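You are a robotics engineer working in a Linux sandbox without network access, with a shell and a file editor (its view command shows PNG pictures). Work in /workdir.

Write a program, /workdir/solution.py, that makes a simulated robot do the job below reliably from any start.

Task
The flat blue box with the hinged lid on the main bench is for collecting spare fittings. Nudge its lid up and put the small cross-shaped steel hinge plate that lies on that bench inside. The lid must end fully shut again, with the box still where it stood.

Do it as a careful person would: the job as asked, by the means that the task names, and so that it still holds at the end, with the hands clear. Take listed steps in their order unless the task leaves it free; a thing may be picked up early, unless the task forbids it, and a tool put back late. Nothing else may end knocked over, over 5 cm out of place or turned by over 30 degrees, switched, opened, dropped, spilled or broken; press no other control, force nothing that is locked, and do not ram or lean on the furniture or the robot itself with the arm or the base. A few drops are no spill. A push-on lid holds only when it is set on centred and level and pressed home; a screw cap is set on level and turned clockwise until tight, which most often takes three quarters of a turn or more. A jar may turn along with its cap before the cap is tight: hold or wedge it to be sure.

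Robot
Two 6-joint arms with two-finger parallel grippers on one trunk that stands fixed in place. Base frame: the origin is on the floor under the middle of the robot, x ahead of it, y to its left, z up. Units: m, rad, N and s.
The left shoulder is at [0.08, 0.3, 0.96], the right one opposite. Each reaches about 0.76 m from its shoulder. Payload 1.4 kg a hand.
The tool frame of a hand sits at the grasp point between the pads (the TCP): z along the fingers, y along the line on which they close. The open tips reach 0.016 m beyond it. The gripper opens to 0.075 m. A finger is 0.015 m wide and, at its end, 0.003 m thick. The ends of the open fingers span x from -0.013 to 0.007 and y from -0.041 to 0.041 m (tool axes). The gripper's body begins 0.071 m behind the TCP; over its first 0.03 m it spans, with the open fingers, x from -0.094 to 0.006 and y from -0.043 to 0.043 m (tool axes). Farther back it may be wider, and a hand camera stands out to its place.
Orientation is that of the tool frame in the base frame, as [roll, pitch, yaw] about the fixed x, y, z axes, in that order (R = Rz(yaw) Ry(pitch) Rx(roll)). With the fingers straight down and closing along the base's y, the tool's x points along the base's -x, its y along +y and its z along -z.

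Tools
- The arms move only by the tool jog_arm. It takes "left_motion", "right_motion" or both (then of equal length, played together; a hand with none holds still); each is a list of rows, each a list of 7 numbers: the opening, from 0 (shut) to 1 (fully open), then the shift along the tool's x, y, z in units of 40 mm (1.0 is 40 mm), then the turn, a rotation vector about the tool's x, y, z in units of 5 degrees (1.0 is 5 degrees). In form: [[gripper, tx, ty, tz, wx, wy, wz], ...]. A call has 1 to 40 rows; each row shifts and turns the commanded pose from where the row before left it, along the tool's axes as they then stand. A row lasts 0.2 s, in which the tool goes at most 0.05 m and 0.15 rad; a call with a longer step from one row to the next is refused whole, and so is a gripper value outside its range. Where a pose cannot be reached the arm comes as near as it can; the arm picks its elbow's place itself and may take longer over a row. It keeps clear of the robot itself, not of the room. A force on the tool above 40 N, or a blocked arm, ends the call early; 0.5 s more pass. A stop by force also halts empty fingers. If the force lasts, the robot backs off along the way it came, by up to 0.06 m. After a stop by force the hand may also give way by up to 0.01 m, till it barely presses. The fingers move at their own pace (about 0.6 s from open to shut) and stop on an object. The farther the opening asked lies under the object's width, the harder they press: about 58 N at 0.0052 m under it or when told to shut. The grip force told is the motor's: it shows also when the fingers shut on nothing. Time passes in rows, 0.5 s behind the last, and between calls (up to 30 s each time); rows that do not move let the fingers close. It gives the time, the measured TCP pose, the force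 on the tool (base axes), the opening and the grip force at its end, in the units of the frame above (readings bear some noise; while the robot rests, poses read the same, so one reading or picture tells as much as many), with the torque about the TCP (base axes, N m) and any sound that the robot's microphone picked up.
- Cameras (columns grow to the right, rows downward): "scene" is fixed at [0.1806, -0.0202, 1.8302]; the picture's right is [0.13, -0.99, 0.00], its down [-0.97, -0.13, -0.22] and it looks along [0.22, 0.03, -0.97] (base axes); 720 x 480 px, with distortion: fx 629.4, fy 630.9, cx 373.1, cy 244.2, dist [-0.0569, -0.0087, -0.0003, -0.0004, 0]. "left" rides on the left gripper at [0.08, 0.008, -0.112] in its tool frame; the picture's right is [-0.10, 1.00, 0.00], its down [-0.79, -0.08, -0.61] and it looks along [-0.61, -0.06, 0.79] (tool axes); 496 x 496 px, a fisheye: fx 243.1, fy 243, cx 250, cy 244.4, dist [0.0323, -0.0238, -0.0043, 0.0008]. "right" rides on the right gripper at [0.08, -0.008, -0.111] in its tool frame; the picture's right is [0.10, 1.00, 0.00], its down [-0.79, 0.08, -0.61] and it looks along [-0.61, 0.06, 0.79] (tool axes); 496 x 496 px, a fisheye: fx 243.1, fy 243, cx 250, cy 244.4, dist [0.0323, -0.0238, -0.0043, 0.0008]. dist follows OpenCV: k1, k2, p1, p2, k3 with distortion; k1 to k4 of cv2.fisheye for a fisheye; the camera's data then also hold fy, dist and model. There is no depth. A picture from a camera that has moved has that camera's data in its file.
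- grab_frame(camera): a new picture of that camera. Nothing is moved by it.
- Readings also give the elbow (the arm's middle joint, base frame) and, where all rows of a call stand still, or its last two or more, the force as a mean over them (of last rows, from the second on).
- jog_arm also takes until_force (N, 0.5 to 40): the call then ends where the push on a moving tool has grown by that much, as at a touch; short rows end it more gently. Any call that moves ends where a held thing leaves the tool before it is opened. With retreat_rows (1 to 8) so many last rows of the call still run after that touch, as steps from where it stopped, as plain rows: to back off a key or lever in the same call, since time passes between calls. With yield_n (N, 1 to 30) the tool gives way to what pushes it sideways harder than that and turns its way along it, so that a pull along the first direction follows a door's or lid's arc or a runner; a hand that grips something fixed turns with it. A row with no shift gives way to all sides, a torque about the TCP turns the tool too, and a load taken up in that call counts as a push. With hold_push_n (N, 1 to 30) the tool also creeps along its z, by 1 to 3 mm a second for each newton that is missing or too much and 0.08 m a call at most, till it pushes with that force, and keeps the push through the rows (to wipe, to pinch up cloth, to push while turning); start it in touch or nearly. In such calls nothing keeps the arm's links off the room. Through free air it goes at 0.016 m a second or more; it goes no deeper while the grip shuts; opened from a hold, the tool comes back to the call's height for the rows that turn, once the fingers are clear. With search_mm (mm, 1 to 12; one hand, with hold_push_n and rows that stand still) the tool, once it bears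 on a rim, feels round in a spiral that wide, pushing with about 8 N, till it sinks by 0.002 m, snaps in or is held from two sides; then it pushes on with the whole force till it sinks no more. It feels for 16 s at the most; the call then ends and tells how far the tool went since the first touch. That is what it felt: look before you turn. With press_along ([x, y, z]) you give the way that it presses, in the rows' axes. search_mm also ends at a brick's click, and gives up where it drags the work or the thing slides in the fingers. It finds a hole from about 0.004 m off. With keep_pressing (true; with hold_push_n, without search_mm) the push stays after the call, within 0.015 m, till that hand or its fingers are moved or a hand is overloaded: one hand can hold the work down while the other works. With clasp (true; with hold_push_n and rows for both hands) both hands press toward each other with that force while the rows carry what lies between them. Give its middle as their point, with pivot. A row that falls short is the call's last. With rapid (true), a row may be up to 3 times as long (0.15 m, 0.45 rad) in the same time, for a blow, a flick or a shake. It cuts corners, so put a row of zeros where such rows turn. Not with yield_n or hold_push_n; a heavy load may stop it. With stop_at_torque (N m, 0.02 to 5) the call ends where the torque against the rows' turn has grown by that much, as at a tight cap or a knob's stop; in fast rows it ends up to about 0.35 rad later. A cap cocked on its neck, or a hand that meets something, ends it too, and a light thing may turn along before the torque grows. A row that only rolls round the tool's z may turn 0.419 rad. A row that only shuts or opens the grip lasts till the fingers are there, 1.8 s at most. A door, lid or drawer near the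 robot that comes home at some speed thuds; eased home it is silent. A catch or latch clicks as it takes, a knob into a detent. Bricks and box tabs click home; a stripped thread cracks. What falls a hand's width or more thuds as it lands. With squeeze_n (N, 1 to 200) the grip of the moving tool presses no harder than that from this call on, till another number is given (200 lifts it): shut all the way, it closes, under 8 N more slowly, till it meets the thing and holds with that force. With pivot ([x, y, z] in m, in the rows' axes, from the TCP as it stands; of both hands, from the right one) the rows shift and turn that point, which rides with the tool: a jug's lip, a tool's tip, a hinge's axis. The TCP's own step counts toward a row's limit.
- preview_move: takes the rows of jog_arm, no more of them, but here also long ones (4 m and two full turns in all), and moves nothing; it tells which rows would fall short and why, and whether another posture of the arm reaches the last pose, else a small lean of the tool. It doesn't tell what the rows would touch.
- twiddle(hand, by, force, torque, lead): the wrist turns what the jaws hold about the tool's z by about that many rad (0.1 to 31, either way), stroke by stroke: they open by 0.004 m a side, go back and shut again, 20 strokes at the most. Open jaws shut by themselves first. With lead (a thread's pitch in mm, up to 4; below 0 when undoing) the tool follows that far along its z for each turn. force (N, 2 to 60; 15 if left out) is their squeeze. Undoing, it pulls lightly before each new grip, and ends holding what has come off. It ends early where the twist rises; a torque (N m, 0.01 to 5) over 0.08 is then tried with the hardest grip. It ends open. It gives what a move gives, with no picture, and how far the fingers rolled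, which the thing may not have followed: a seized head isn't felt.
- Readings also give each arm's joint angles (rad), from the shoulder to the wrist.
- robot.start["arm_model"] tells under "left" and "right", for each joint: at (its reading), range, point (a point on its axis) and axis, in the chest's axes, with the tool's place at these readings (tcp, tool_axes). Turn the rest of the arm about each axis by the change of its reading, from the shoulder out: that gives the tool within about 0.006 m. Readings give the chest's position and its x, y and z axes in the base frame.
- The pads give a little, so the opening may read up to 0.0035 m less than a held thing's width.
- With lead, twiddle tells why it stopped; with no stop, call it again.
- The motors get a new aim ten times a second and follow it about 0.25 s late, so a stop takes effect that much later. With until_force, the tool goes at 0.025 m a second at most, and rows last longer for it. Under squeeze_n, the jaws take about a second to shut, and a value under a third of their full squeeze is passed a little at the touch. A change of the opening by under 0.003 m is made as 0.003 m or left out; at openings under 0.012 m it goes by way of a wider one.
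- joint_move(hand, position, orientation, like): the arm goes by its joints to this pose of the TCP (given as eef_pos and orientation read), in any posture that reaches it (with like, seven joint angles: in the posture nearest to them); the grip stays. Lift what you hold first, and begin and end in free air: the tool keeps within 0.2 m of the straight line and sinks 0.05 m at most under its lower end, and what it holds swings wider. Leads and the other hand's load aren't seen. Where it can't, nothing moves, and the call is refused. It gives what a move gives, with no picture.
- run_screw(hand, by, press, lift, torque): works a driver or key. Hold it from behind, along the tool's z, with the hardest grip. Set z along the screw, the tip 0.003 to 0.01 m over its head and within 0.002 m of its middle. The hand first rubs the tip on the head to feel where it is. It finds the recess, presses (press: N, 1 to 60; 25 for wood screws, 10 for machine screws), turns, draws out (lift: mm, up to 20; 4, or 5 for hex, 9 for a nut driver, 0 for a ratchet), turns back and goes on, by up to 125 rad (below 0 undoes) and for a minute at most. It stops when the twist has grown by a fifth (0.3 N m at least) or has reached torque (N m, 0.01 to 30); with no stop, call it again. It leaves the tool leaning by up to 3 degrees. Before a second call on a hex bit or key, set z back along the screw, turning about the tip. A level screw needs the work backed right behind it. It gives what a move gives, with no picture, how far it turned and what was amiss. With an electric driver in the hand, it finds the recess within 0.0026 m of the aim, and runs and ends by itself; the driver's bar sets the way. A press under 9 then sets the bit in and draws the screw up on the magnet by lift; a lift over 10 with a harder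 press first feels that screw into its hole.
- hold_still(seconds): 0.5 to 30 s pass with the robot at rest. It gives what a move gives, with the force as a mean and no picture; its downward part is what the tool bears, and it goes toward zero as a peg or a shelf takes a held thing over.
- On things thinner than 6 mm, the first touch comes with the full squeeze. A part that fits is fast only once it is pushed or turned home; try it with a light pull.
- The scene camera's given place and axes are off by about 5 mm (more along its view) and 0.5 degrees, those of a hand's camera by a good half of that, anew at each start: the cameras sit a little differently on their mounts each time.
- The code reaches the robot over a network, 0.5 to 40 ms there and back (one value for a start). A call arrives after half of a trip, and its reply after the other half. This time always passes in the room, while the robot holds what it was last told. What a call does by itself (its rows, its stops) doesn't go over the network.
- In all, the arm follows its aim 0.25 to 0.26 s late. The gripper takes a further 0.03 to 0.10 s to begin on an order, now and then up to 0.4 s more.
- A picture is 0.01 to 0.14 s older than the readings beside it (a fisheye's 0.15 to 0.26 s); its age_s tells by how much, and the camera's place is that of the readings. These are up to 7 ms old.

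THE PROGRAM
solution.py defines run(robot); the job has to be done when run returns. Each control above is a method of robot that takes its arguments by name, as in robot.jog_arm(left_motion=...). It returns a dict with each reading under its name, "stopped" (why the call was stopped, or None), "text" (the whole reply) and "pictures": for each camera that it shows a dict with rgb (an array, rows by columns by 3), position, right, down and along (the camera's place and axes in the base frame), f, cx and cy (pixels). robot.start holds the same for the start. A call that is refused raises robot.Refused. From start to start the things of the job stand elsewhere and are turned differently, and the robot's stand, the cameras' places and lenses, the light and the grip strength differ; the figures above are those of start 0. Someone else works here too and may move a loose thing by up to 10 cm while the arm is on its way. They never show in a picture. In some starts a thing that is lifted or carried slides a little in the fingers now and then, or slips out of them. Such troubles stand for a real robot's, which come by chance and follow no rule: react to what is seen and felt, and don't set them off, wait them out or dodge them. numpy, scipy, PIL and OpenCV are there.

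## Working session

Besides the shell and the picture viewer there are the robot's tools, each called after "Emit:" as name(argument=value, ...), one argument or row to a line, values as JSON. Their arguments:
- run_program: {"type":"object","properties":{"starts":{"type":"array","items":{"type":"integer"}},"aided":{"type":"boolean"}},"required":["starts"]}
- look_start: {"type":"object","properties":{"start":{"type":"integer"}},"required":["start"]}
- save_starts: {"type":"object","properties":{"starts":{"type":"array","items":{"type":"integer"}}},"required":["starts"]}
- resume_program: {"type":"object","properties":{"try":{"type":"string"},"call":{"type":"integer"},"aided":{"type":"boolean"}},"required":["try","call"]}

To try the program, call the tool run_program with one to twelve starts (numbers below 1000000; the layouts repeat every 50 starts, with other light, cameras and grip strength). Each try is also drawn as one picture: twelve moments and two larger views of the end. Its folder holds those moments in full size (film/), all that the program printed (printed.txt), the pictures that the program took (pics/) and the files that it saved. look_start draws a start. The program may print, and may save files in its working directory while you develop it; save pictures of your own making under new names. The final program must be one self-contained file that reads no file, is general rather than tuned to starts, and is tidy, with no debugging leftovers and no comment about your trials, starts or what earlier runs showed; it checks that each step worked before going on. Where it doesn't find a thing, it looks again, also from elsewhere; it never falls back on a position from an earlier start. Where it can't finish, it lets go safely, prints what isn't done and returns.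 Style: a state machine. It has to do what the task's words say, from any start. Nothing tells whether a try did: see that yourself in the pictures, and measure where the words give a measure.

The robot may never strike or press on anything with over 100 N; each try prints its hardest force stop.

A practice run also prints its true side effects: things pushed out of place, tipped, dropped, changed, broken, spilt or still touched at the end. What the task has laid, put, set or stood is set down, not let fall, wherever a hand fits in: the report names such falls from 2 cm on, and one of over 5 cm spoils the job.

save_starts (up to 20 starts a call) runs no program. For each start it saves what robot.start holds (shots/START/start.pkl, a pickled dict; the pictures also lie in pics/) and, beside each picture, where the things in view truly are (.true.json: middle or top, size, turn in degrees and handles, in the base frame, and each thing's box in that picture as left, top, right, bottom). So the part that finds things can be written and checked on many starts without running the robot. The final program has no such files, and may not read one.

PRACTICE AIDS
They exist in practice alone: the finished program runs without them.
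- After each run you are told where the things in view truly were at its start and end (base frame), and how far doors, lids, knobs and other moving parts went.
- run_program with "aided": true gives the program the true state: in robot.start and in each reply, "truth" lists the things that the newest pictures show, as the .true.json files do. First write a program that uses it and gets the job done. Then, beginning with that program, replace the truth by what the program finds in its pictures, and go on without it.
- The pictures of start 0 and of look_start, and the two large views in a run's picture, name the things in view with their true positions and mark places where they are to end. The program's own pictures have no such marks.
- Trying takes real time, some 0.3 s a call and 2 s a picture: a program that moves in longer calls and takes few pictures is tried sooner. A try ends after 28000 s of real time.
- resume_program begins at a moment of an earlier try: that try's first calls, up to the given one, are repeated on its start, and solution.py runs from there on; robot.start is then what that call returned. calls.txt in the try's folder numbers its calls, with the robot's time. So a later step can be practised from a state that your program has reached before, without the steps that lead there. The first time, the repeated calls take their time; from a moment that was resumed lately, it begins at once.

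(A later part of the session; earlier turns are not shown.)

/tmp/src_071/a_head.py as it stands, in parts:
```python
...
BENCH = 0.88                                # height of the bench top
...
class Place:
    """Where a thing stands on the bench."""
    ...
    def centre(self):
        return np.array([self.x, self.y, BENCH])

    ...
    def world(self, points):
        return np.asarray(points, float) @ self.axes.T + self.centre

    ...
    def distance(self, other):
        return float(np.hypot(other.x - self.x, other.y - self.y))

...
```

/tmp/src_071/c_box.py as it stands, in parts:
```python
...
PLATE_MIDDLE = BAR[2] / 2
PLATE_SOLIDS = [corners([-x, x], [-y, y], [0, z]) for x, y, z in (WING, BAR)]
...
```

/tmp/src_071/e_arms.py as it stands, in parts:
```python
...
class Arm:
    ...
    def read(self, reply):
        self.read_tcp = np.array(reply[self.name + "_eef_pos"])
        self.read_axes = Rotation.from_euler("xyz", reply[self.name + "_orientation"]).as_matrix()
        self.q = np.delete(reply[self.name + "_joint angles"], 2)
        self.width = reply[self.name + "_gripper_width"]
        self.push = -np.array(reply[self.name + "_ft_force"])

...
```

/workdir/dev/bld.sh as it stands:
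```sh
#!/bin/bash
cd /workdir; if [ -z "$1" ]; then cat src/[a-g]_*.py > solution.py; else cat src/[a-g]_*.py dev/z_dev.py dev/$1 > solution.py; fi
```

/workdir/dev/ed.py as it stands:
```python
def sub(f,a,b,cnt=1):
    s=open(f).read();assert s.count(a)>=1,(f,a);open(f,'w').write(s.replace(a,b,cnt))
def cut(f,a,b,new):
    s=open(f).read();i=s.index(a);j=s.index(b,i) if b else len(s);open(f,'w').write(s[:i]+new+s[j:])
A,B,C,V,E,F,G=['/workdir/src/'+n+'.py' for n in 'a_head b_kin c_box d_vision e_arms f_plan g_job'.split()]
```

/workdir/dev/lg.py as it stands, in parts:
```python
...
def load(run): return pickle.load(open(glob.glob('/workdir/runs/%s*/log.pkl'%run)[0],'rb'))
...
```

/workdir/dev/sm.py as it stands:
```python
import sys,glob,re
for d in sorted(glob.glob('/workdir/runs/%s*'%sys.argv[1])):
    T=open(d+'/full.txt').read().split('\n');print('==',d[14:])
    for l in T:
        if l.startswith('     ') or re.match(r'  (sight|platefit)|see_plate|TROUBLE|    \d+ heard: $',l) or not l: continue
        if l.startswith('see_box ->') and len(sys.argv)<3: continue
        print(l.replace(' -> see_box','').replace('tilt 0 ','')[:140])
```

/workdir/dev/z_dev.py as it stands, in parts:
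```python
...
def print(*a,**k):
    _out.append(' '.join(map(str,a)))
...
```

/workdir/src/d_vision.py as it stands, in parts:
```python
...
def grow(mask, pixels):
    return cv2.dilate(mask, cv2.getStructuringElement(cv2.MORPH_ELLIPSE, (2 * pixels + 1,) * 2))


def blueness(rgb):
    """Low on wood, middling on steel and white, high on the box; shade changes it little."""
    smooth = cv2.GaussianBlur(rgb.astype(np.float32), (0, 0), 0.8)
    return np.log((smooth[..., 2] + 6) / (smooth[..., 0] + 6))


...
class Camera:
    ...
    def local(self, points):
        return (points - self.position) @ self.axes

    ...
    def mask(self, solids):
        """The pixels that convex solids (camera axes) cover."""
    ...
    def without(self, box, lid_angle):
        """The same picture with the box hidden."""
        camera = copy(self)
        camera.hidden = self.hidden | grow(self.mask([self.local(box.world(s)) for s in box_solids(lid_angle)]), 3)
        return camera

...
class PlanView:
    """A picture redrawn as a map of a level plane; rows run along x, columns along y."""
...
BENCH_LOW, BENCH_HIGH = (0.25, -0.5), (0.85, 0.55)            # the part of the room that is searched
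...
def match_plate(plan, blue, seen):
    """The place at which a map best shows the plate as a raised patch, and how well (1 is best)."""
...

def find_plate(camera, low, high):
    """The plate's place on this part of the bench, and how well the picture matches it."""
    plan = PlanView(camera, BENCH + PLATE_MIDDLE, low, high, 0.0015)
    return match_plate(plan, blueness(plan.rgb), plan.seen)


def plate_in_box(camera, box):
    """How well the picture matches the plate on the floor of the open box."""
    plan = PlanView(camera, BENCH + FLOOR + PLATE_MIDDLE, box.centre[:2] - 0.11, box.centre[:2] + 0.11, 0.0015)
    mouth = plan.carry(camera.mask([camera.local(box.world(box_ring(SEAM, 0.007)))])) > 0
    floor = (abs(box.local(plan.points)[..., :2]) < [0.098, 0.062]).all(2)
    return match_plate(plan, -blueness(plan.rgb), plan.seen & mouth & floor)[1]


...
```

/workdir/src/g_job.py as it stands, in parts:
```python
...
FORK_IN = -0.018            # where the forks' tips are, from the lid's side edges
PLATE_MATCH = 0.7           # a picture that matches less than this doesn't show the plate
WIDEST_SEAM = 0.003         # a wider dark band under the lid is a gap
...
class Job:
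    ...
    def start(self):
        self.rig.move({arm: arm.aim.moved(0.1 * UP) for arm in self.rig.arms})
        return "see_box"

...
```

View /tmp/a.png

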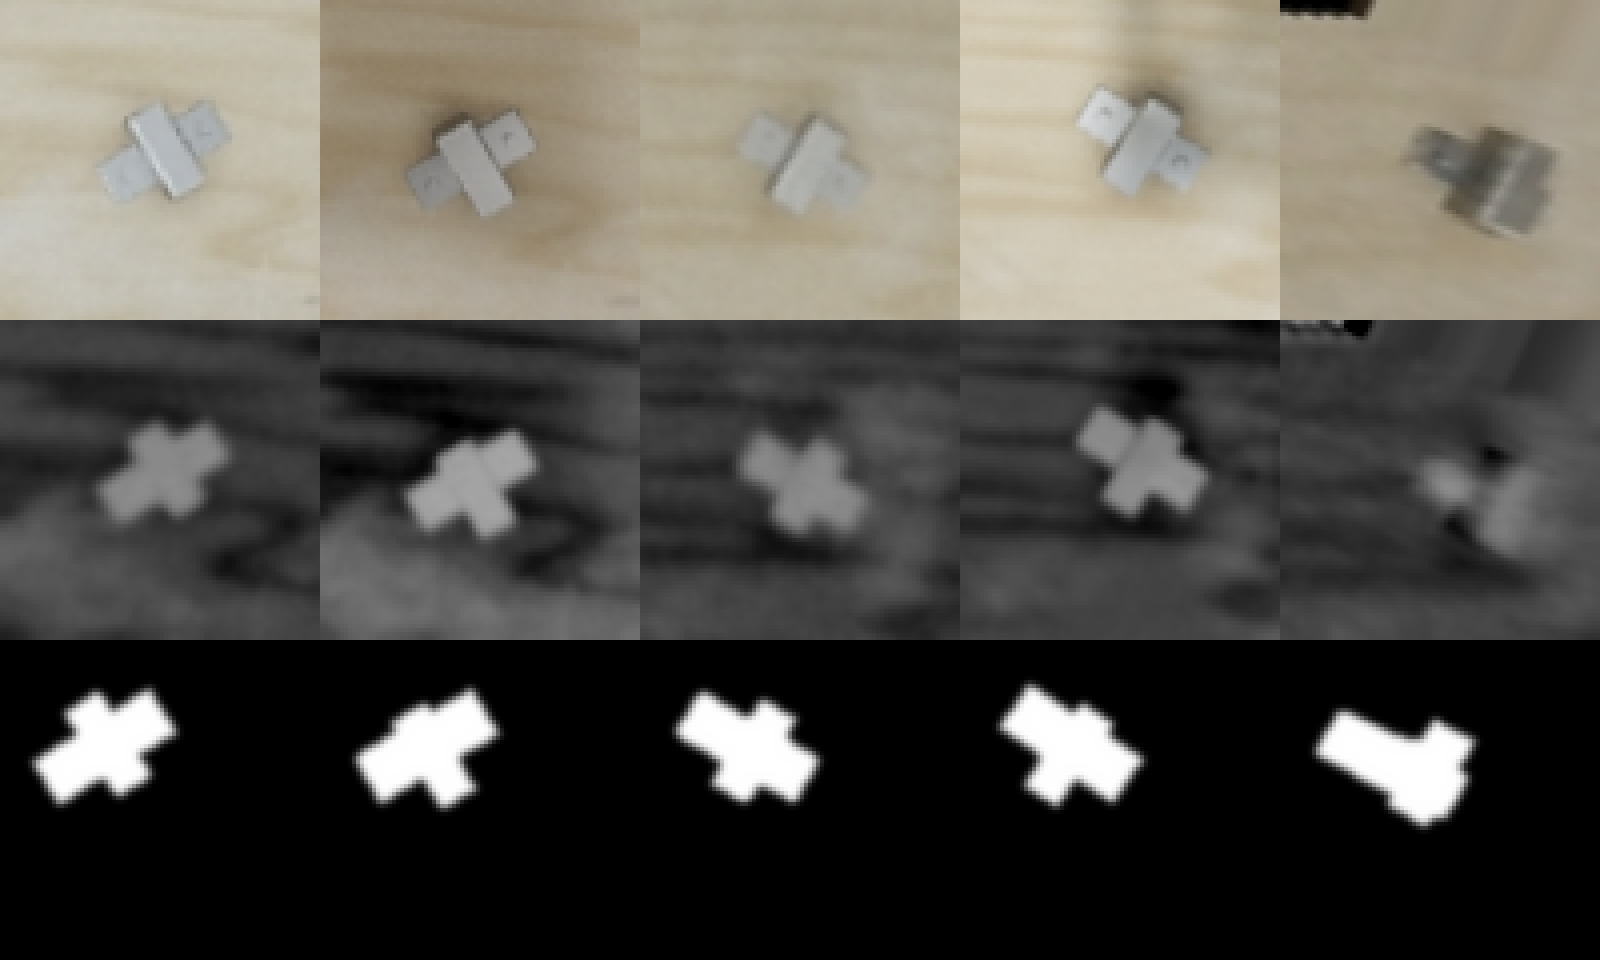

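```bash
cd /workdir; cat > /tmp/e1.py <<'EOF'
exec(open('/workdir/dev/ed.py').read())
cut(V,'def find_plate(camera','def plate_in_box','''def find_plate(camera, low, high):
    """The plate's place on this part of the bench, and how well the picture matches it."""
    for _ in range(2):          # the second map has the plate in its middle, for which the pattern is drawn
        plan = PlanView(camera, BENCH + PLATE_MIDDLE, low, high, 0.0015)
        plate, match = match_plate(plan, blueness(plan.rgb), plan.seen)
        low, high = plate.centre[:2] - 0.06, plate.centre[:2] + 0.06
    return plate, match


''')
EOF
python /tmp/e1.py; cat > /tmp/t1.py <<'EOF'
import sys,pickle,json,os,time,glob
exec(''.join(open(f).read() for f in sorted(glob.glob('/workdir/src/[a-g]_*.py'))))
LAY=json.load(open('/workdir/dev/lay.json'))
T=[];Fa=[]
for n in range(50):
    s=pickle.load(open(f'/workdir/shots/{n}/start.pkl','rb'));cam=Camera(s['pictures']['scene']);l=LAY[n];b=Place(*l['box']);P=Place(*l['plate'])
    c=cam.without(b,0.);p,m=find_plate(c,(l['edge']-.04,BENCH_LOW[1]),BENCH_HIGH)
    c.hidden=c.hidden|grow(c.mask([c.local(p.world(S)) for S in PLATE_SOLIDS]),6);q,m2=find_plate(c,(l['edge']-.04,BENCH_LOW[1]),BENCH_HIGH)
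    T.append((round(m,2),n,round(p.distance(P)*1e3)));Fa.append((round(float(m2),2),n,round(q.x,2),round(q.y,2)))
print([(float(a),b,c) for a,b,c in sorted(T)[:8]],max(t[2] for t in T));print([tuple(map(float,f)) for f in sorted(Fa)[-8:]])
for n in (20,24):
    L=pickle.load(open(f'/workdir/runs/072_start{n}/log.pkl','rb'));l=LAY[n];b=Place(*l['box'])
    for c in (10,14,19,23):
        cam=Camera(L[c][2]['pictures'][L[c][1]['camera']]);cam.hidden=(cam.rgb.max(2)<8).astype(np.uint8);p,m=find_plate(cam.without(b,0.),(l['edge']-.04,BENCH_LOW[1]),BENCH_HIGH);print(n,c,round(p.x,3),round(p.y,3),round(m,2))
EOF
python /tmp/t1.py
```

```text
[(0.8100000023841858, 22, 5), (0.8199999928474426, 31, 13), (0.8199999928474426, 36, 7), (0.8299999833106995, 0, 16), (0.8299999833106995, 21, 4), (0.8299999833106995, 27, 9), (0.8299999833106995, 39, 17), (0.8299999833106995, 44, 9)] 17
[(0.6, 28.0, 0.57, 0.54), (0.6, 35.0, 0.68, 0.49), (0.6, 42.0, 0.61, 0.5), (0.61, 13.0, 0.38, 0.0), (0.61, 16.0, 0.43, 0.28), (0.62, 24.0, 0.63, 0.54), (0.64, 6.0, 0.34, 0.31), (0.64, 36.0, 0.48, -0.32)]
20 10 0.66 0.472 0.53
20 14 0.459 0.39 0.9
20 19 0.591 -0.116 0.58
20 23 0.414 -0.178 0.57
24 10 0.736 0.531 0.46
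24 14 0.464 0.292 0.89
24 19 0.48 0.308 0.66
24 23 0.777 -0.083 0.65
```

```bash
cd /workdir; sed -i 's/^PLATE_MATCH = 0.7           #/PLATE_MATCH = 0.72          #/' src/g_job.py; grep -n "^PLATE_MATCH" src/g_job.py; dev/bld.sh x2.py
```

```text
7:PLATE_MATCH = 0.72          # a picture that matches less than this doesn't show the plate
```

Emit:
run_program(
  starts=[45,15,41,47,139,117],
  aided=true,
)

```text
start 45: the program ran to its end; ended at 578 s after 457 calls; force stops 1, the hardest at 40 N; side effects: none; picture: runs/073_start45/film.png
truly, at the start (base frame, m): hinge plate middle [0.474, -0.08, 0.884], turned -53.0 degrees; lunch box top [0.508, -0.207, 0.884], turned -175.0 degrees; round knob middle [0.453, -0.45, 0.892], turned 90.0 degrees; lunch box middle [0.508, -0.207, 0.901], turned -175.0 degrees; lunch box lid middle [0.508, -0.204, 0.947], turned to -0.0 degrees (shut 0.0, open 105.0); freshly glued block middle [0.41, 0.59, 0.905], turned -88.0 degrees; freshly glued block middle [0.47, 0.59, 0.905], turned -90.0 degrees; dark pine sample middle [0.575, 0.54, 0.89], turned -87.0 degrees; pale pine sample middle [0.65, 0.53, 0.89], turned -90.0 degrees; filled trim board middle [0.7, -0.45, 0.889], turned -88.0 degrees; middle runner screw middle [0.74, 0.25, 0.91], slid to 0.0 (shut 0.0, open 0.014); left runner screw middle [0.74, 0.36, 0.91], slid to 0.0 (shut 0.0, open 0.014)
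truly, at the end (base frame, m): freshly glued block middle [0.41, 0.59, 0.905], turned -88.0 degrees; round knob middle [0.453, -0.45, 0.892], turned 90.0 degrees; freshly glued block middle [0.47, 0.59, 0.905], turned -90.0 degrees; dark pine sample middle [0.575, 0.54, 0.89], turned -87.0 degrees; lunch box lid middle [0.513, -0.207, 0.947], turned to -0.0 degrees (shut 0.0, open 105.0); pale pine sample middle [0.65, 0.53, 0.89], turned -90.0 degrees; lunch box middle [0.513, -0.21, 0.902], turned -174.0 degrees; freshly filled sample board middle [0.45, -0.83, 0.889], turned -93.0 degrees; filled trim board middle [0.7, -0.45, 0.889], turned -88.0 degrees; mitred return piece middle [0.67, -0.65, 0.889], turned -90.0 degrees
truly, parts that move: lunch box lid turns from 0 (shut) to 105 (open) degrees: -0 at the start, -0 to 105 on the way, -0 at the end; middle runner screw slides from 0 (shut) to 14 (open) mm: 0 at the start, 0 to 0 on the way, 0 at the end; left runner screw slides from 0 (shut) to 14 (open) mm: 0 at the start, 0 to 0 on the way, 0 at the end; right runner screw slides from 0 (shut) to 14 (open) mm: 14 at the start, 14 to 14 on the way, 14 at the end; moisture meter switch turns from -25 (shut) to 25 (open) degrees: -25 at the start, -25 to -25 on the way, -25 at the end; glue gun trigger slides from 0 (shut) to 9 (open) mm: -0 at the start, -0 to -0 on the way, -0 at the end; glue gun switch turns from -25 (shut) to 25 (open) degrees: -25 at the start, -25 to -25 on the way, -25 at the end; cordless drill chuck turns from 0 (shut) to 360 (open) degrees: 0 at the start, 0 to 0 on the way, 0 at the end
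pick_plate: the plate is no longer where it was / pick_plate: the plate is no longer where it was / pick_plate: the plate is no longer where it was / pick_plate: the plate is no longer where it was / !! 359 stopped in row 3 (left hand): the force on the tool passed its  / Done: the plate is in the box, which is shut and stands where it stood / end #457 t578 true (513 -210 6.3) lid -0.0 tilt 0 cpu 39

start 15: the program ran to its end; ended at 456 s after 377 calls; force stops 0; side effects: none; picture: runs/073_start15/film.png
truly, at the start (base frame, m): hinge plate middle [0.591, -0.007, 0.884], turned -99.0 degrees; lunch box top [0.523, -0.235, 0.884], turned -118.0 degrees; lunch box middle [0.523, -0.235, 0.901], turned -118.0 degrees; lunch box lid middle [0.521, -0.234, 0.947], turned to -0.0 degrees (shut 0.0, open 105.0); round knob middle [0.531, -0.45, 0.892], turned 90.0 degrees; freshly glued block middle [0.46, 0.59, 0.905], turned -88.0 degrees; freshly glued block middle [0.52, 0.59, 0.905], turned -90.0 degrees; dark pine sample middle [0.625, 0.54, 0.89], turned -87.0 degrees
truly, at the end (base frame, m): freshly glued block middle [0.46, 0.59, 0.905], turned -88.0 degrees; round knob middle [0.531, -0.45, 0.892], turned 90.0 degrees; freshly glued block middle [0.52, 0.59, 0.905], turned -90.0 degrees; lunch box lid middle [0.524, -0.232, 0.947], turned to -0.0 degrees (shut 0.0, open 105.0); lunch box middle [0.526, -0.233, 0.902], turned -119.0 degrees; dark pine sample middle [0.625, 0.54, 0.89], turned -87.0 degrees; pale pine sample middle [0.7, 0.53, 0.89], turned -90.0 degrees; freshly filled sample board middle [0.5, -0.83, 0.889], turned -93.0 degrees
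truly, parts that move: lunch box lid turns from 0 (shut) to 105 (open) degrees: -0 at the start, -0 to 105 on the way, -0 at the end; middle runner screw slides from 0 (shut) to 14 (open) mm: 0 at the start, 0 to 0 on the way, 0 at the end; right runner screw slides from 0 (shut) to 14 (open) mm: 14 at the start, 14 to 14 on the way, 14 at the end; left runner screw slides from 0 (shut) to 14 (open) mm: 0 at the start, 0 to 0 on the way, 0 at the end; vice jaw slides from 0 (shut) to 24 (open) mm: -0 at the start, -0 to -0 on the way, -0 at the end; vice handle turns from 0 (shut) to 1440 (open) degrees: -0 at the start, -0 to -0 on the way, -0 at the end; cordless drill chuck turns from 0 (shut) to 360 (open) degrees: 0 at the start, 0 to 0 on the way, 0 at the end; cordless screwdriver chuck turns from 0 (shut) to 360 (open) degrees: -0 at the start, -0 to -0 on the way, -0 at the end
Done: the plate is in the box, which is shut and stands where it stood / end #377 t456 true (526 -233 61.4) lid -0.0 tilt 0 cpu 30

start 41: the program ran to its end; ended at 408 s after 328 calls; force stops 0; side effects: none; picture: runs/073_start41/film.png
truly, at the start (base frame, m): hinge plate middle [0.52, 0.132, 0.884], turned 34.0 degrees; lunch box top [0.515, -0.1, 0.884], turned -132.0 degrees; round knob middle [0.486, -0.4, 0.892], turned 90.0 degrees; lunch box middle [0.515, -0.1, 0.901], turned -132.0 degrees; lunch box lid middle [0.513, -0.098, 0.947], turned to -0.0 degrees (shut 0.0, open 105.0); freshly glued block middle [0.46, 0.64, 0.905], turned -88.0 degrees; freshly glued block middle [0.52, 0.64, 0.905], turned -90.0 degrees; dark pine sample middle [0.625, 0.59, 0.89], turned -87.0 degrees
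truly, at the end (base frame, m): round knob middle [0.486, -0.4, 0.892], turned 90.0 degrees; freshly filled sample board middle [0.5, -0.78, 0.889], turned -93.0 degrees; lunch box lid middle [0.517, -0.097, 0.947], turned to -0.0 degrees (shut 0.0, open 105.0); mitred return piece middle [0.72, -0.6, 0.889], turned -90.0 degrees
truly, parts that move: lunch box lid turns from 0 (shut) to 105 (open) degrees: -0 at the start, -0 to 105 on the way, -0 at the end; right runner screw slides from 0 (shut) to 14 (open) mm: 14 at the start, 14 to 14 on the way, 14 at the end; middle runner screw slides from 0 (shut) to 14 (open) mm: 0 at the start, 0 to 0 on the way, 0 at the end; left runner screw slides from 0 (shut) to 14 (open) mm: 0 at the start, 0 to 0 on the way, 0 at the end; vice handle turns from 0 (shut) to 1440 (open) degrees: -0 at the start, -0 to -0 on the way, -0 at the end; vice jaw slides from 0 (shut) to 24 (open) mm: -0 at the start, -0 to -0 on the way, -0 at the end; cordless drill chuck turns from 0 (shut) to 360 (open) degrees: 0 at the start, 0 to 0 on the way, 0 at the end; cordless screwdriver chuck turns from 0 (shut) to 360 (open) degrees: -0 at the start, -0 to -0 on the way, -0 at the end
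Done: the plate is in the box, which is shut and stands where it stood / end #328 t408  cpu 27

start 47: the program ran to its end; ended at 439 s after 362 calls; force stops 0; side effects: none; picture: runs/073_start47/film.png
truly, at the start (base frame, m): hinge plate middle [0.537, 0.166, 0.884], turned 155.0 degrees; lunch box top [0.525, -0.006, 0.884], turned -54.0 degrees; round knob middle [0.535, -0.396, 0.892], turned 90.0 degrees; freshly glued block middle [0.41, 0.59, 0.905], turned -88.0 degrees; freshly glued block middle [0.47, 0.59, 0.905], turned -90.0 degrees; dark pine sample middle [0.575, 0.54, 0.89], turned -87.0 degrees; lunch box middle [0.525, -0.006, 0.901], turned -54.0 degrees; lunch box lid middle [0.523, -0.008, 0.947], turned to -0.0 degrees (shut 0.0, open 105.0); pale pine sample middle [0.65, 0.53, 0.89], turned -90.0 degrees; filled trim board middle [0.7, -0.45, 0.889], turned -88.0 degrees
truly, at the end (base frame, m): round knob middle [0.535, -0.396, 0.892], turned 90.0 degrees; freshly filled sample board middle [0.45, -0.83, 0.889], turned -93.0 degrees; filled trim board middle [0.7, -0.45, 0.889], turned -88.0 degrees; mitred return piece middle [0.67, -0.65, 0.889], turned -90.0 degrees
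truly, parts that move: lunch box lid turns from 0 (shut) to 105 (open) degrees: -0 at the start, -0 to 105 on the way, -0 at the end; right runner screw slides from 0 (shut) to 14 (open) mm: 14 at the start, 14 to 14 on the way, 14 at the end; left runner screw slides from 0 (shut) to 14 (open) mm: 0 at the start, 0 to 0 on the way, 0 at the end; middle runner screw slides from 0 (shut) to 14 (open) mm: 0 at the start, 0 to 0 on the way, 0 at the end; moisture meter switch turns from -25 (shut) to 25 (open) degrees: -25 at the start, -25 to -25 on the way, -25 at the end; cordless drill chuck turns from 0 (shut) to 360 (open) degrees: 0 at the start, 0 to 0 on the way, 0 at the end; vice jaw slides from 0 (shut) to 24 (open) mm: -0 at the start, -0 to -0 on the way, -0 at the end; vice handle turns from 0 (shut) to 1440 (open) degrees: -0 at the start, -0 to -0 on the way, -0 at the end
pick_plate: the plate is no longer where it was / Done: the plate is in the box, which is shut and stands where it stood / end #362 t439  cpu 31

start 139: the program ran to its end; ended at 364 s after 292 calls; force stops 0; side effects: none; picture: runs/073_start139/film.png
truly, at the start (base frame, m): hinge plate middle [0.551, 0.277, 0.884], turned 3.0 degrees; lunch box top [0.574, -0.138, 0.884], turned -115.0 degrees; round knob middle [0.635, -0.325, 0.892], turned 90.0 degrees; lunch box middle [0.574, -0.138, 0.901], turned -115.0 degrees; lunch box lid middle [0.572, -0.137, 0.947], turned to -0.0 degrees (shut 0.0, open 105.0); freshly glued block middle [0.51, 0.59, 0.905], turned -88.0 degrees; freshly glued block middle [0.57, 0.59, 0.905], turned -90.0 degrees; dark pine sample middle [0.675, 0.54, 0.89], turned -87.0 degrees; pale pine sample middle [0.75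, 0.53, 0.89], turned -90.0 degrees; filled trim board middle [0.8, -0.45, 0.889], turned -88.0 degrees
truly, at the end (base frame, m): freshly glued block middle [0.51, 0.59, 0.905], turned -88.0 degrees; freshly glued block middle [0.57, 0.59, 0.905], turned -90.0 degrees; vice handle middle [0.395, 0.8, 0.875], turned to -0.0 degrees (shut 0.0, open 1440.0); vice jaw middle [0.491, 0.8, 0.959], slid to -0.0 (shut 0.0, open 0.024); round knob middle [0.635, -0.325, 0.892], turned 90.0 degrees; dark pine sample middle [0.675, 0.54, 0.89], turned -87.0 degrees
truly, parts that move: lunch box lid turns from 0 (shut) to 105 (open) degrees: -0 at the start, -0 to 105 on the way, -0 at the end; vice handle turns from 0 (shut) to 1440 (open) degrees: -0 at the start, -0 to -0 on the way, -0 at the end; vice jaw slides from 0 (shut) to 24 (open) mm: -0 at the start, -0 to -0 on the way, -0 at the end; middle runner screw slides from 0 (shut) to 14 (open) mm: 0 at the start, 0 to 0 on the way, 0 at the end; left runner screw slides from 0 (shut) to 14 (open) mm: 0 at the start, 0 to 0 on the way, 0 at the end; cordless screwdriver chuck turns from 0 (shut) to 360 (open) degrees: -0 at the start, -0 to -0 on the way, -0 at the end
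Done: the plate is in the box, which is shut and stands where it stood / end #292 t364  cpu 22

start 117: the program ran to its end; ended at 394 s after 331 calls; force stops 0; side effects: none; picture: runs/073_start117/film.png
truly, at the start (base frame, m): hinge plate middle [0.662, 0.085, 0.884], turned -28.0 degrees; round knob middle [0.585, -0.425, 0.892], turned 90.0 degrees; lunch box middle [0.533, -0.053, 0.901], turned -83.0 degrees; lunch box lid middle [0.53, -0.053, 0.947], turned to -0.0 degrees (shut 0.0, open 105.0); freshly glued block middle [0.46, 0.69, 0.905], turned -88.0 degrees; filled trim board middle [0.75, -0.35, 0.889], turned -88.0 degrees; freshly glued block middle [0.52, 0.69, 0.905], turned -90.0 degrees
truly, at the end (base frame, m): round knob middle [0.585, -0.425, 0.892], turned 90.0 degrees; freshly filled sample board middle [0.5, -0.73, 0.889], turned -93.0 degrees; mitred return piece middle [0.72, -0.55, 0.889], turned -90.0 degrees
truly, parts that move: lunch box lid turns from 0 (shut) to 105 (open) degrees: -0 at the start, -0 to 105 on the way, -0 at the end; right runner screw slides from 0 (shut) to 14 (open) mm: 14 at the start, 14 to 14 on the way, 14 at the end; middle runner screw slides from 0 (shut) to 14 (open) mm: 0 at the start, 0 to 0 on the way, 0 at the end; vice handle turns from 0 (shut) to 1440 (open) degrees: -0 at the start, -0 to -0 on the way, -0 at the end; vice jaw slides from 0 (shut) to 24 (open) mm: -0 at the start, -0 to -0 on the way, -0 at the end; left runner screw slides from 0 (shut) to 14 (open) mm: 0 at the start, 0 to 0 on the way, 0 at the end; cordless drill chuck turns from 0 (shut) to 360 (open) degrees: 0 at the start, 0 to 0 on the way, 0 at the end; cordless screwdriver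 chuck turns from 0 (shut) to 360 (open) degrees: -0 at the start, -0 to -0 on the way, -0 at the end
Done: the plate is in the box, which is shut and stands where it stood / end #331 t394  cpu 26
```

```bash
cd /workdir; python dev/sm.py 073_start45; python dev/sm.py 073_start47; grep -n "platefit\|TROUBLE\|see_plate ->" runs/073_start45/full.txt | head -40
```

```text
== 073_start45
pick_plate: the plate is no longer where it was
pick_plate: the plate is no longer where it was
pick_plate: the plate is no longer where it was
pick_plate: the plate is no longer where it was
  touch 54 [-2 -0 -1] push [0 -1 -8] w58
pick_plate -> put_plate #59 t94 true (508 -207 5.1) lid -0.0 plate [0.492, -0.029, 0.897] t2
  touch 76 [2 -1 4] push [6 -1 -1] w35
put_plate #80 t116 true (508 -207 5.1) lid -0.0 plate [0.525, 0.232, 0.884] t0
  slide (508 -201 4.7) -> (480 0 4.7) l[-72 36] t35- r[72 -36] t35
bring_box #103 t148 true (489 -11 4.6) lid -0.0 plate [0.525, 0.232, 0.884] t0
  slide (490 -5 4.4) -> (480 0 47.2) l[72 36] t35 r[-72 -36] t15+
bring_box #120 t176 true (484 -1 41.3) lid -0.0 plate [0.525, 0.232, 0.884] t0
  slide (484 4 40.6) -> (480 0 90.0) l[79 19] t35 r[-79 -19] t35
bring_box #144 t208 true (479 0 -268.3) lid -0.0 plate [0.525, 0.232, 0.884] t0
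unlatch #179 t247 true (482 -2 -267.7) lid 2.6 plate [0.525, 0.232, 0.884] t0
  gap 6.2 2.6
raise_lid #229 t302 true (487 4 -269.4) lid 105.0 plate [0.525, 0.232, 0.884] t0
  touch 248 [-1 -0 -15] push [2 0 -17] w58
  touch 261 [5 -1 -1] push [6 -0 -9] w58
  touch 276 [6 -1 -1] push [7 -1 -8] w58
pick_plate -> put_plate #281 t355 true (487 4 -269.4) lid 105.0 plate [0.525, 0.232, 0.898] t2
  touch 309 [-0 0 1] push [-2 2 -6] w35
put_plate #313 t385 true (487 4 -269.4) lid 105.0 plate [0.482, 0.029, 0.888] t0
lower_lid #347 t421 true (488 4 -268.9) lid 2.6 plate [0.482, 0.029, 0.888] t0
!! 359 stopped in row 3 (left hand): the force on the tool passed its limit at 40 N (the readings are from  []
    359 heard: click
  gap 1.3 -0.0
press_lid #365 t451 true (488 4 -268.9) lid -0.0 tilt 0
  slide (489 9 91.0) -> (480 0 47.9) l[79 19] t35 r[-79 -19] t35
return_box #387 t478 true (486 -12 48.7) lid -0.0 tilt 0
  slide (486 -6 48.1) -> (480 0 4.7) l[72 36] t35 r[-72 -36] t15+
return_box #409 t505 true (486 -8 5.1) lid -0.0 tilt 0
  slide (486 -3 5.2) -> (508 -201 4.7) l[-72 36] t35+ r[72 -36] t30+
return_box #432 t540 true (508 -206 9.7) lid -0.0 tilt 0
  slide (508 -200 9.3) -> (508 -201 4.7) l[-72 36] t35- r[72 -36] t30
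return_box #455 t571 true (513 -210 6.3) lid -0.0 tilt 0
Done: the plate is in the box, which is shut and stands where it stood.
end #457 t578 true (513 -210 6.3) lid -0.0 cpu 39
== 073_start47
  touch 19 [0 -1 3] push [-4 -0 -9] w70
pick_plate -> put_plate #24 t29 true (525 -6 -233.6) lid -0.0 plate [0.539, 0.162, 0.927] t1
  touch 37 [-3 -0 -4] push [-0 1 -9] w15
put_plate #41 t46 true (525 -6 -233.6) lid -0.0 plate [0.543, 0.25, 0.884] t0
  slide (521 -19 126.0) -> (480 0 126.0) l[79 -19] t30 r[-79 19] t30
bring_box #60 t71 true (486 14 -233.1) lid -0.0 plate [0.543, 0.25, 0.884] t0
  slide (481 2 126.5) -> (480 0 90.0) l[79 -19] t35 r[-79 19] t35
bring_box #84 t101 true (488 3 -268.3) lid -0.0 plate [0.543, 0.25, 0.884] t0
unlatch #119 t142 true (489 2 -268.9) lid 2.6 plate [0.543, 0.25, 0.884] t0
  gap 6.4 2.6
raise_lid #170 t200 true (491 7 -268.9) lid 105.0 plate [0.543, 0.25, 0.884] t0
pick_plate: the plate is no longer where it was
  touch 209 [3 0 7] push [6 -0 -4] w36
  touch 218 [-1 -1 -1] push [-0 0 -9] w36
pick_plate -> put_plate #222 t266 true (491 7 -268.9) lid 105.0 plate [0.571, 0.338, 0.895] t1
  touch 241 [0 0 3] push [4 -3 -3] w15
put_plate #244 t291 true (491 7 -268.9) lid 105.0 plate [0.474, 0.036, 0.888] t0
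lower_lid #280 t328 true (491 6 -268.3) lid 2.6 plate [0.474, 0.035, 0.888] t0
    291 heard: click
  gap 1.0 -0.0
press_lid #298 t356 true (492 6 -268.3) lid -0.0 tilt 0
  slide (487 -6 91.5) -> (480 0 126.0) l[79 -19] t35 r[-79 19] t35
return_box #318 t382 true (488 20 -232.3) lid -0.0 tilt 0
  slide (484 8 127.4) -> (521 -19 126.0) l[79 -19] t30 r[-79 19] t30
return_box #339 t409 true (533 -7 -232.7) lid -0.0 tilt 0
  slide (529 -19 126.8) -> (521 -19 126.0) l[79 -19] t30 r[-79 19] t35
return_box #360 t435 true (529 -8 -234.4) lid -0.0 tilt 0
Done: the plate is in the box, which is shut and stands where it stood.
end #362 t439  cpu 31
2:see_plate -> pick_plate plate (476 -74 126.0) s0.72 l sk180 t34>35 #3 t4 true (508 -207 5.1) lid -0.0 tilt 0 plate [0.474, -0.08, 0.884] t0
4:  platefit 9 [-36 -42 7] [-34 -43 7] [-0.8 -5.1  1. ] match 0.89 doubt [4 4 0]
5:TROUBLE in pick_plate the plate is no longer where it was #9 t15 true (508 -207 5.1) lid -0.0 tilt 0 plate [0.502, -0.034, 0.884] t0
8:see_plate -> pick_plate plate (502 -29 124.0) s0.77 l sk180 t28>30 #11 t21 true (508 -207 5.1) lid -0.0 tilt 0 plate [0.502, -0.034, 0.884] t0
10:  platefit 17 [16 -22 7] [15 -21 7] [-0.7 -5.  -0.9] match 0.71 doubt [2 2 0]
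11:TROUBLE in pick_plate the plate is no longer where it was #17 t30 true (508 -207 5.1) lid -0.0 tilt 0 plate [0.502, -0.034, 0.884] t0
14:see_plate -> pick_plate plate (502 -29 126.0) s0.77 l sk180 t28>30 #19 t36 true (508 -207 5.1) lid -0.0 tilt 0 plate [0.502, -0.034, 0.884] t0
16:  platefit 25 [67 68 7] [71 60 7] [-0.8 -5.1 -5.7] match 0.21 doubt [12 11 0]
17:TROUBLE in pick_plate the plate is no longer where it was #25 t46 true (508 -207 5.1) lid -0.0 tilt 0 plate [0.502, -0.034, 0.884] t0
20:see_plate -> pick_plate plate (502 -29 124.0) s0.77 l sk180 t28>30 #27 t51 true (508 -207 5.1) lid -0.0 tilt 0 plate [0.502, -0.034, 0.884] t0
22:  platefit 33 [73 55 7] [75 47 7] [-0.8 -5.  -3.9] match 0.20 doubt [10 11 0]
23:TROUBLE in pick_plate the plate is no longer where it was #33 t61 true (508 -207 5.1) lid -0.0 tilt 0 plate [0.502, -0.034, 0.884] t0
26:see_plate -> pick_plate plate (502 -29 124.0) s0.77 l sk180 t28>30 #35 t67 true (508 -207 5.1) lid -0.0 tilt 0 plate [0.502, -0.034, 0.884] t0
28:  platefit 41 [-2 -1 7] [-2 -1 7] [-0.7 -5.1 -1.4] match 0.87 doubt [2 2 0]
29:  platefit 45 [-6 6 7] [-7 6 7] [-0.7 -5.1 -1.1] match 0.91 doubt [2 2 0]
35:see_plate -> bring_box plate (528 238 171.0)  #82 t119 true (508 -207 5.1) lid -0.0 tilt 0 plate [0.525, 0.232, 0.884] t0
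41:see_plate -> bring_box plate (528 238 171.0)  #105 t154  plate [0.525, 0.232, 0.884] t0
47:see_plate -> bring_box plate (528 238 171.0)  #122 t181  plate [0.525, 0.232, 0.884] t0
53:see_plate -> unlatch plate (528 238 171.0)  #146 t212  plate [0.525, 0.232, 0.884] t0
80:see_plate -> raise_lid plate (528 238 171.0)  #181 t251  plate [0.525, 0.232, 0.884] t0
122:see_plate -> pick_plate plate (528 238 171.0) s0.48 l sk180 t13>20 #231 t306  plate [0.525, 0.232, 0.884] t0
123:  platefit 234 [-1 6 18] [-0 6 18] [ 0.2 -6.2 -2.1] match 0.95 doubt [2 1 0]
124:  platefit 239 [-20 12 18] [-18 12 18] [ 0.2 -6.2 -1.7] match 0.90 doubt [2 2 0]
126:  platefit 256 [-18 9 3] [-17 9 3] [ 0.2 -6.2 -2.1] match 0.95 doubt [2 2 0]
128:  platefit 267 [-14 9 2] [-13 8 2] [ 0.2 -6.2 -1.7] match 0.94 doubt [2 1 0]
138:see_plate -> lower_lid plate None  #315 t390  plate [0.482, 0.029, 0.888] t0
```

View /workdir/runs/073_start45/film.png

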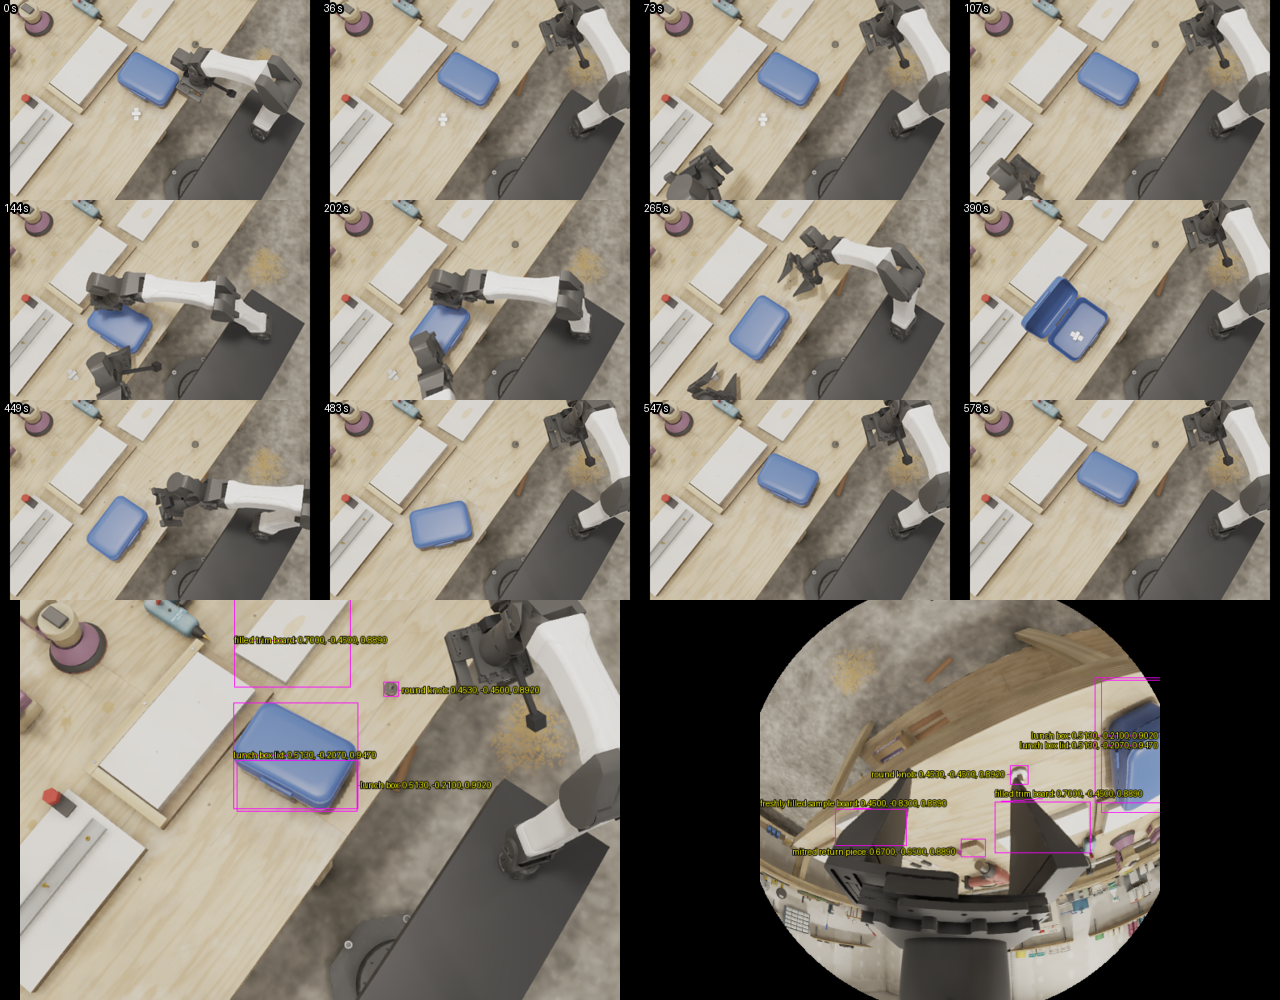

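```bash
cd /workdir; python - <<'EOF'
import cv2,numpy as np
ims=[cv2.resize(cv2.imread(f'/workdir/runs/073_start45/fit{i:03d}.png'),(700,700)) for i in (17,25,33,41)]
cv2.imwrite('/tmp/a.png',np.vstack([np.hstack(ims[:2]),np.hstack(ims[2:])]))
EOF
sed -n 1,32p runs/073_start45/full.txt | cut -c1-150
```

```text
see_box -> see_plate seen (508 -201 4.7) lid 0 votes 41 #3 t4 true (508 -207 5.1) lid -0.0 tilt 0 plate [0.474, -0.08, 0.884] t0
see_plate -> pick_plate plate (476 -74 126.0) s0.72 l sk180 t34>35 #3 t4 true (508 -207 5.1) lid -0.0 tilt 0 plate [0.474, -0.08, 0.884] t0
  sight 6 left [-9 7 7] [-0.8 -5.1 -1.5] m105/85+20
  platefit 9 [-36 -42 7] [-34 -43 7] [-0.8 -5.1  1. ] match 0.89 doubt [4 4 0]
TROUBLE in pick_plate the plate is no longer where it was #9 t15 true (508 -207 5.1) lid -0.0 tilt 0 plate [0.502, -0.034, 0.884] t0
pick_plate: the plate is no longer where it was
see_box -> see_plate seen (508 -201 4.7) lid 0 votes 82 #11 t21 true (508 -207 5.1) lid -0.0 tilt 0 plate [0.502, -0.034, 0.884] t0
see_plate -> pick_plate plate (502 -29 124.0) s0.77 l sk180 t28>30 #11 t21 true (508 -207 5.1) lid -0.0 tilt 0 plate [0.502, -0.034, 0.884] t0
  sight 14 left [-8 7 7] [-0.7 -5.  -1.5] m97/83+14
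  platefit 17 [16 -22 7] [15 -21 7] [-0.7 -5.  -0.9] match 0.71 doubt [2 2 0]
TROUBLE in pick_plate the plate is no longer where it was #17 t30 true (508 -207 5.1) lid -0.0 tilt 0 plate [0.502, -0.034, 0.884] t0
pick_plate: the plate is no longer where it was
see_box -> see_plate seen (508 -201 4.7) lid 0 votes 123 #19 t36 true (508 -207 5.1) lid -0.0 tilt 0 plate [0.502, -0.034, 0.884] t0
see_plate -> pick_plate plate (502 -29 126.0) s0.77 l sk180 t28>30 #19 t36 true (508 -207 5.1) lid -0.0 tilt 0 plate [0.502, -0.034, 0.884] t0
  sight 22 left [-8 6 7] [-0.8 -5.1 -1.5] m99/84+15
  platefit 25 [67 68 7] [71 60 7] [-0.8 -5.1 -5.7] match 0.21 doubt [12 11 0]
TROUBLE in pick_plate the plate is no longer where it was #25 t46 true (508 -207 5.1) lid -0.0 tilt 0 plate [0.502, -0.034, 0.884] t0
pick_plate: the plate is no longer where it was
see_box -> see_plate seen (508 -201 4.7) lid 0 votes 164 #27 t51 true (508 -207 5.1) lid -0.0 tilt 0 plate [0.502, -0.034, 0.884] t0
see_plate -> pick_plate plate (502 -29 124.0) s0.77 l sk180 t28>30 #27 t51 true (508 -207 5.1) lid -0.0 tilt 0 plate [0.502, -0.034, 0.884] t0
  sight 30 left [-8 7 7] [-0.8 -5.  -1.6] m101/85+16
  platefit 33 [73 55 7] [75 47 7] [-0.8 -5.  -3.9] match 0.20 doubt [10 11 0]
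TROUBLE in pick_plate the plate is no longer where it was #33 t61 true (508 -207 5.1) lid -0.0 tilt 0 plate [0.502, -0.034, 0.884] t0
pick_plate: the plate is no longer where it was
see_box -> see_plate seen (508 -201 4.7) lid 0 votes 205 #35 t67 true (508 -207 5.1) lid -0.0 tilt 0 plate [0.502, -0.034, 0.884] t0
see_plate -> pick_plate plate (502 -29 124.0) s0.77 l sk180 t28>30 #35 t67 true (508 -207 5.1) lid -0.0 tilt 0 plate [0.502, -0.034, 0.884] t0
  sight 38 left [-8 6 7] [-0.7 -5.1 -1.6] m95/82+13
  platefit 41 [-2 -1 7] [-2 -1 7] [-0.7 -5.1 -1.4] match 0.87 doubt [2 2 0]
  platefit 45 [-6 6 7] [-7 6 7] [-0.7 -5.1 -1.1] match 0.91 doubt [2 2 0]
  touch 54 [-2 -0 -1] push [0 -1 -8] w58
pick_plate -> put_plate #59 t94 true (508 -207 5.1) lid -0.0 tilt 0 plate [0.492, -0.029, 0.897] t2
  touch 76 [2 -1 4] push [6 -1 -1] w35
```

View /tmp/a.png

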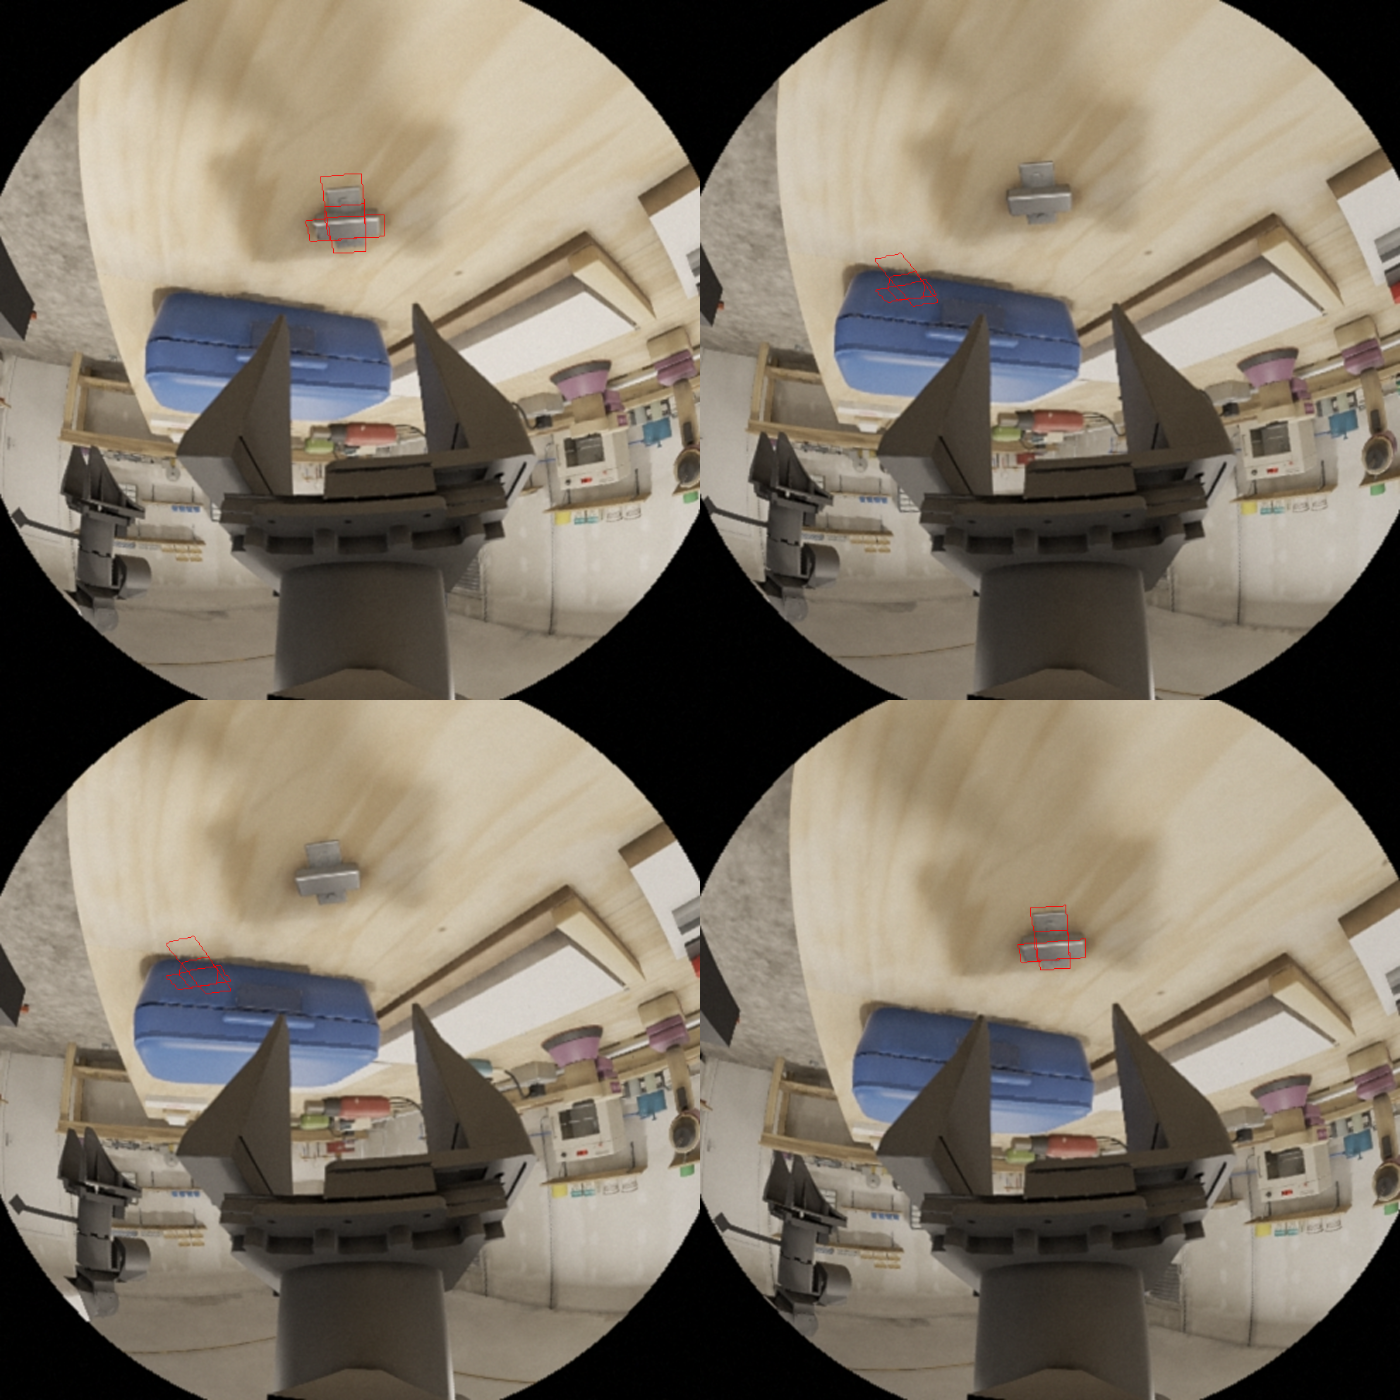

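```bash
cd /workdir; cat dev/lg.py; python - <<'EOF'
import pickle,numpy as np
np.set_printoptions(precision=3,suppress=True,linewidth=200)
L=pickle.load(open('/workdir/runs/073_start45/log.pkl','rb'))
for i in (7,8,9,15,16,17,23,24,25,31,32,33,39,40,41):
    n,k,o=L[i];p=o.get('pictures',{}).get('left')
    print(i,n,len(k.get('left_motion',[])),o['time_s'],o['left_eef_pos'],o['left_orientation'],o['left_joint angles'],p and (p.get('age_s'),np.array(p['position'])))
print(L[23][2]['text'][:1500])
EOF
```

```text
import sys,pickle,glob,numpy as np
exec(''.join(open(f).read() for f in sorted(glob.glob('/workdir/src/[a-f]_*.py'))))
np.set_printoptions(precision=3,suppress=True,linewidth=200)
def load(run): return pickle.load(open(glob.glob('/workdir/runs/%s*/log.pkl'%run)[0],'rb'))
def mm(v): return '['+' '.join('%4.0f'%x for x in np.asarray(v)*1e3)+']'
def nn(v): return '['+' '.join('%3.0f'%x for x in np.asarray(v))+']'
def tbox(T):
    g=lambda n:next((x for x in T or [] if x['name']==n and 'centre' in x),None)
    B,L=g('lunch box'),g('lunch box lid')
    if not B or not L: return None
    d=np.array(L['pivot'])-B['centre'];y=np.arctan2(-d[1],-d[0])-np.pi/2;ax=L['axis'];y2=np.arctan2(ax[1],ax[0])
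    return Place(*B['centre'][:2],y+wrap(y2-y,np.pi)),L.get('now')
def tplate(T):
    P=next((x for x in T or [] if x['name']=='hinge plate' and 'centre' in x),None);return P and P['centre']
def fp(b): return 'None' if b is None else '(%.0f %.0f %.1f)'%(b.x*1e3,b.y*1e3,np.degrees(wrap(b.yaw)))
def show(L,a,b,hands=('left','right')):
    for i in range(a,b):
        n,k,o=L[i];s='%d %s'%(i,n[:4])
        if n=='grab_frame': print(s,k['camera']);continue
        for h in hands:
            R=Rotation.from_euler('xyz',o[h+'_orientation']).as_matrix();tip=np.array(o[h+'_eef_pos'])+R@TIP
            s+=' |%s%s t%2.0f F%s'%('*' if h+'_motion' in k else ' ',mm(tip-[0,0,.88]),np.degrees(np.arccos(-R[2,2])),nn(-np.array(o[h+'_ft_force'])))
        t=tbox(o.get('truth'));p=tplate(o.get('truth'))
        print(s,len(k.get('left_motion',k.get('right_motion',[]))),t and fp(t[0]),t and t[1],p and mm(np.array(p)-[0,0,.88]),'STOP' if o['stopped'] else '')
if __name__=='__main__':
    show(load(sys.argv[1]),int(sys.argv[2]),int(sys.argv[3]),sys.argv[4:] or ("left","right"))
7 jog_arm 13 13.8 [0.4687, -0.058, 0.9507] [-3.07, 0.527, 2.274] [0.682, 0.838, 0.0, 0.796, 1.0, 1.408, -0.162] None
8 hold_still 0 15.0 [0.4687, -0.058, 0.9505] [-3.07, 0.525, 2.273] [0.682, 0.838, 0.0, 0.798, 0.998, 1.408, -0.162] NoneTraceback (most recent call last):
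  File "<stdin>", line 6, in <module>
KeyError: 'time_s'
```

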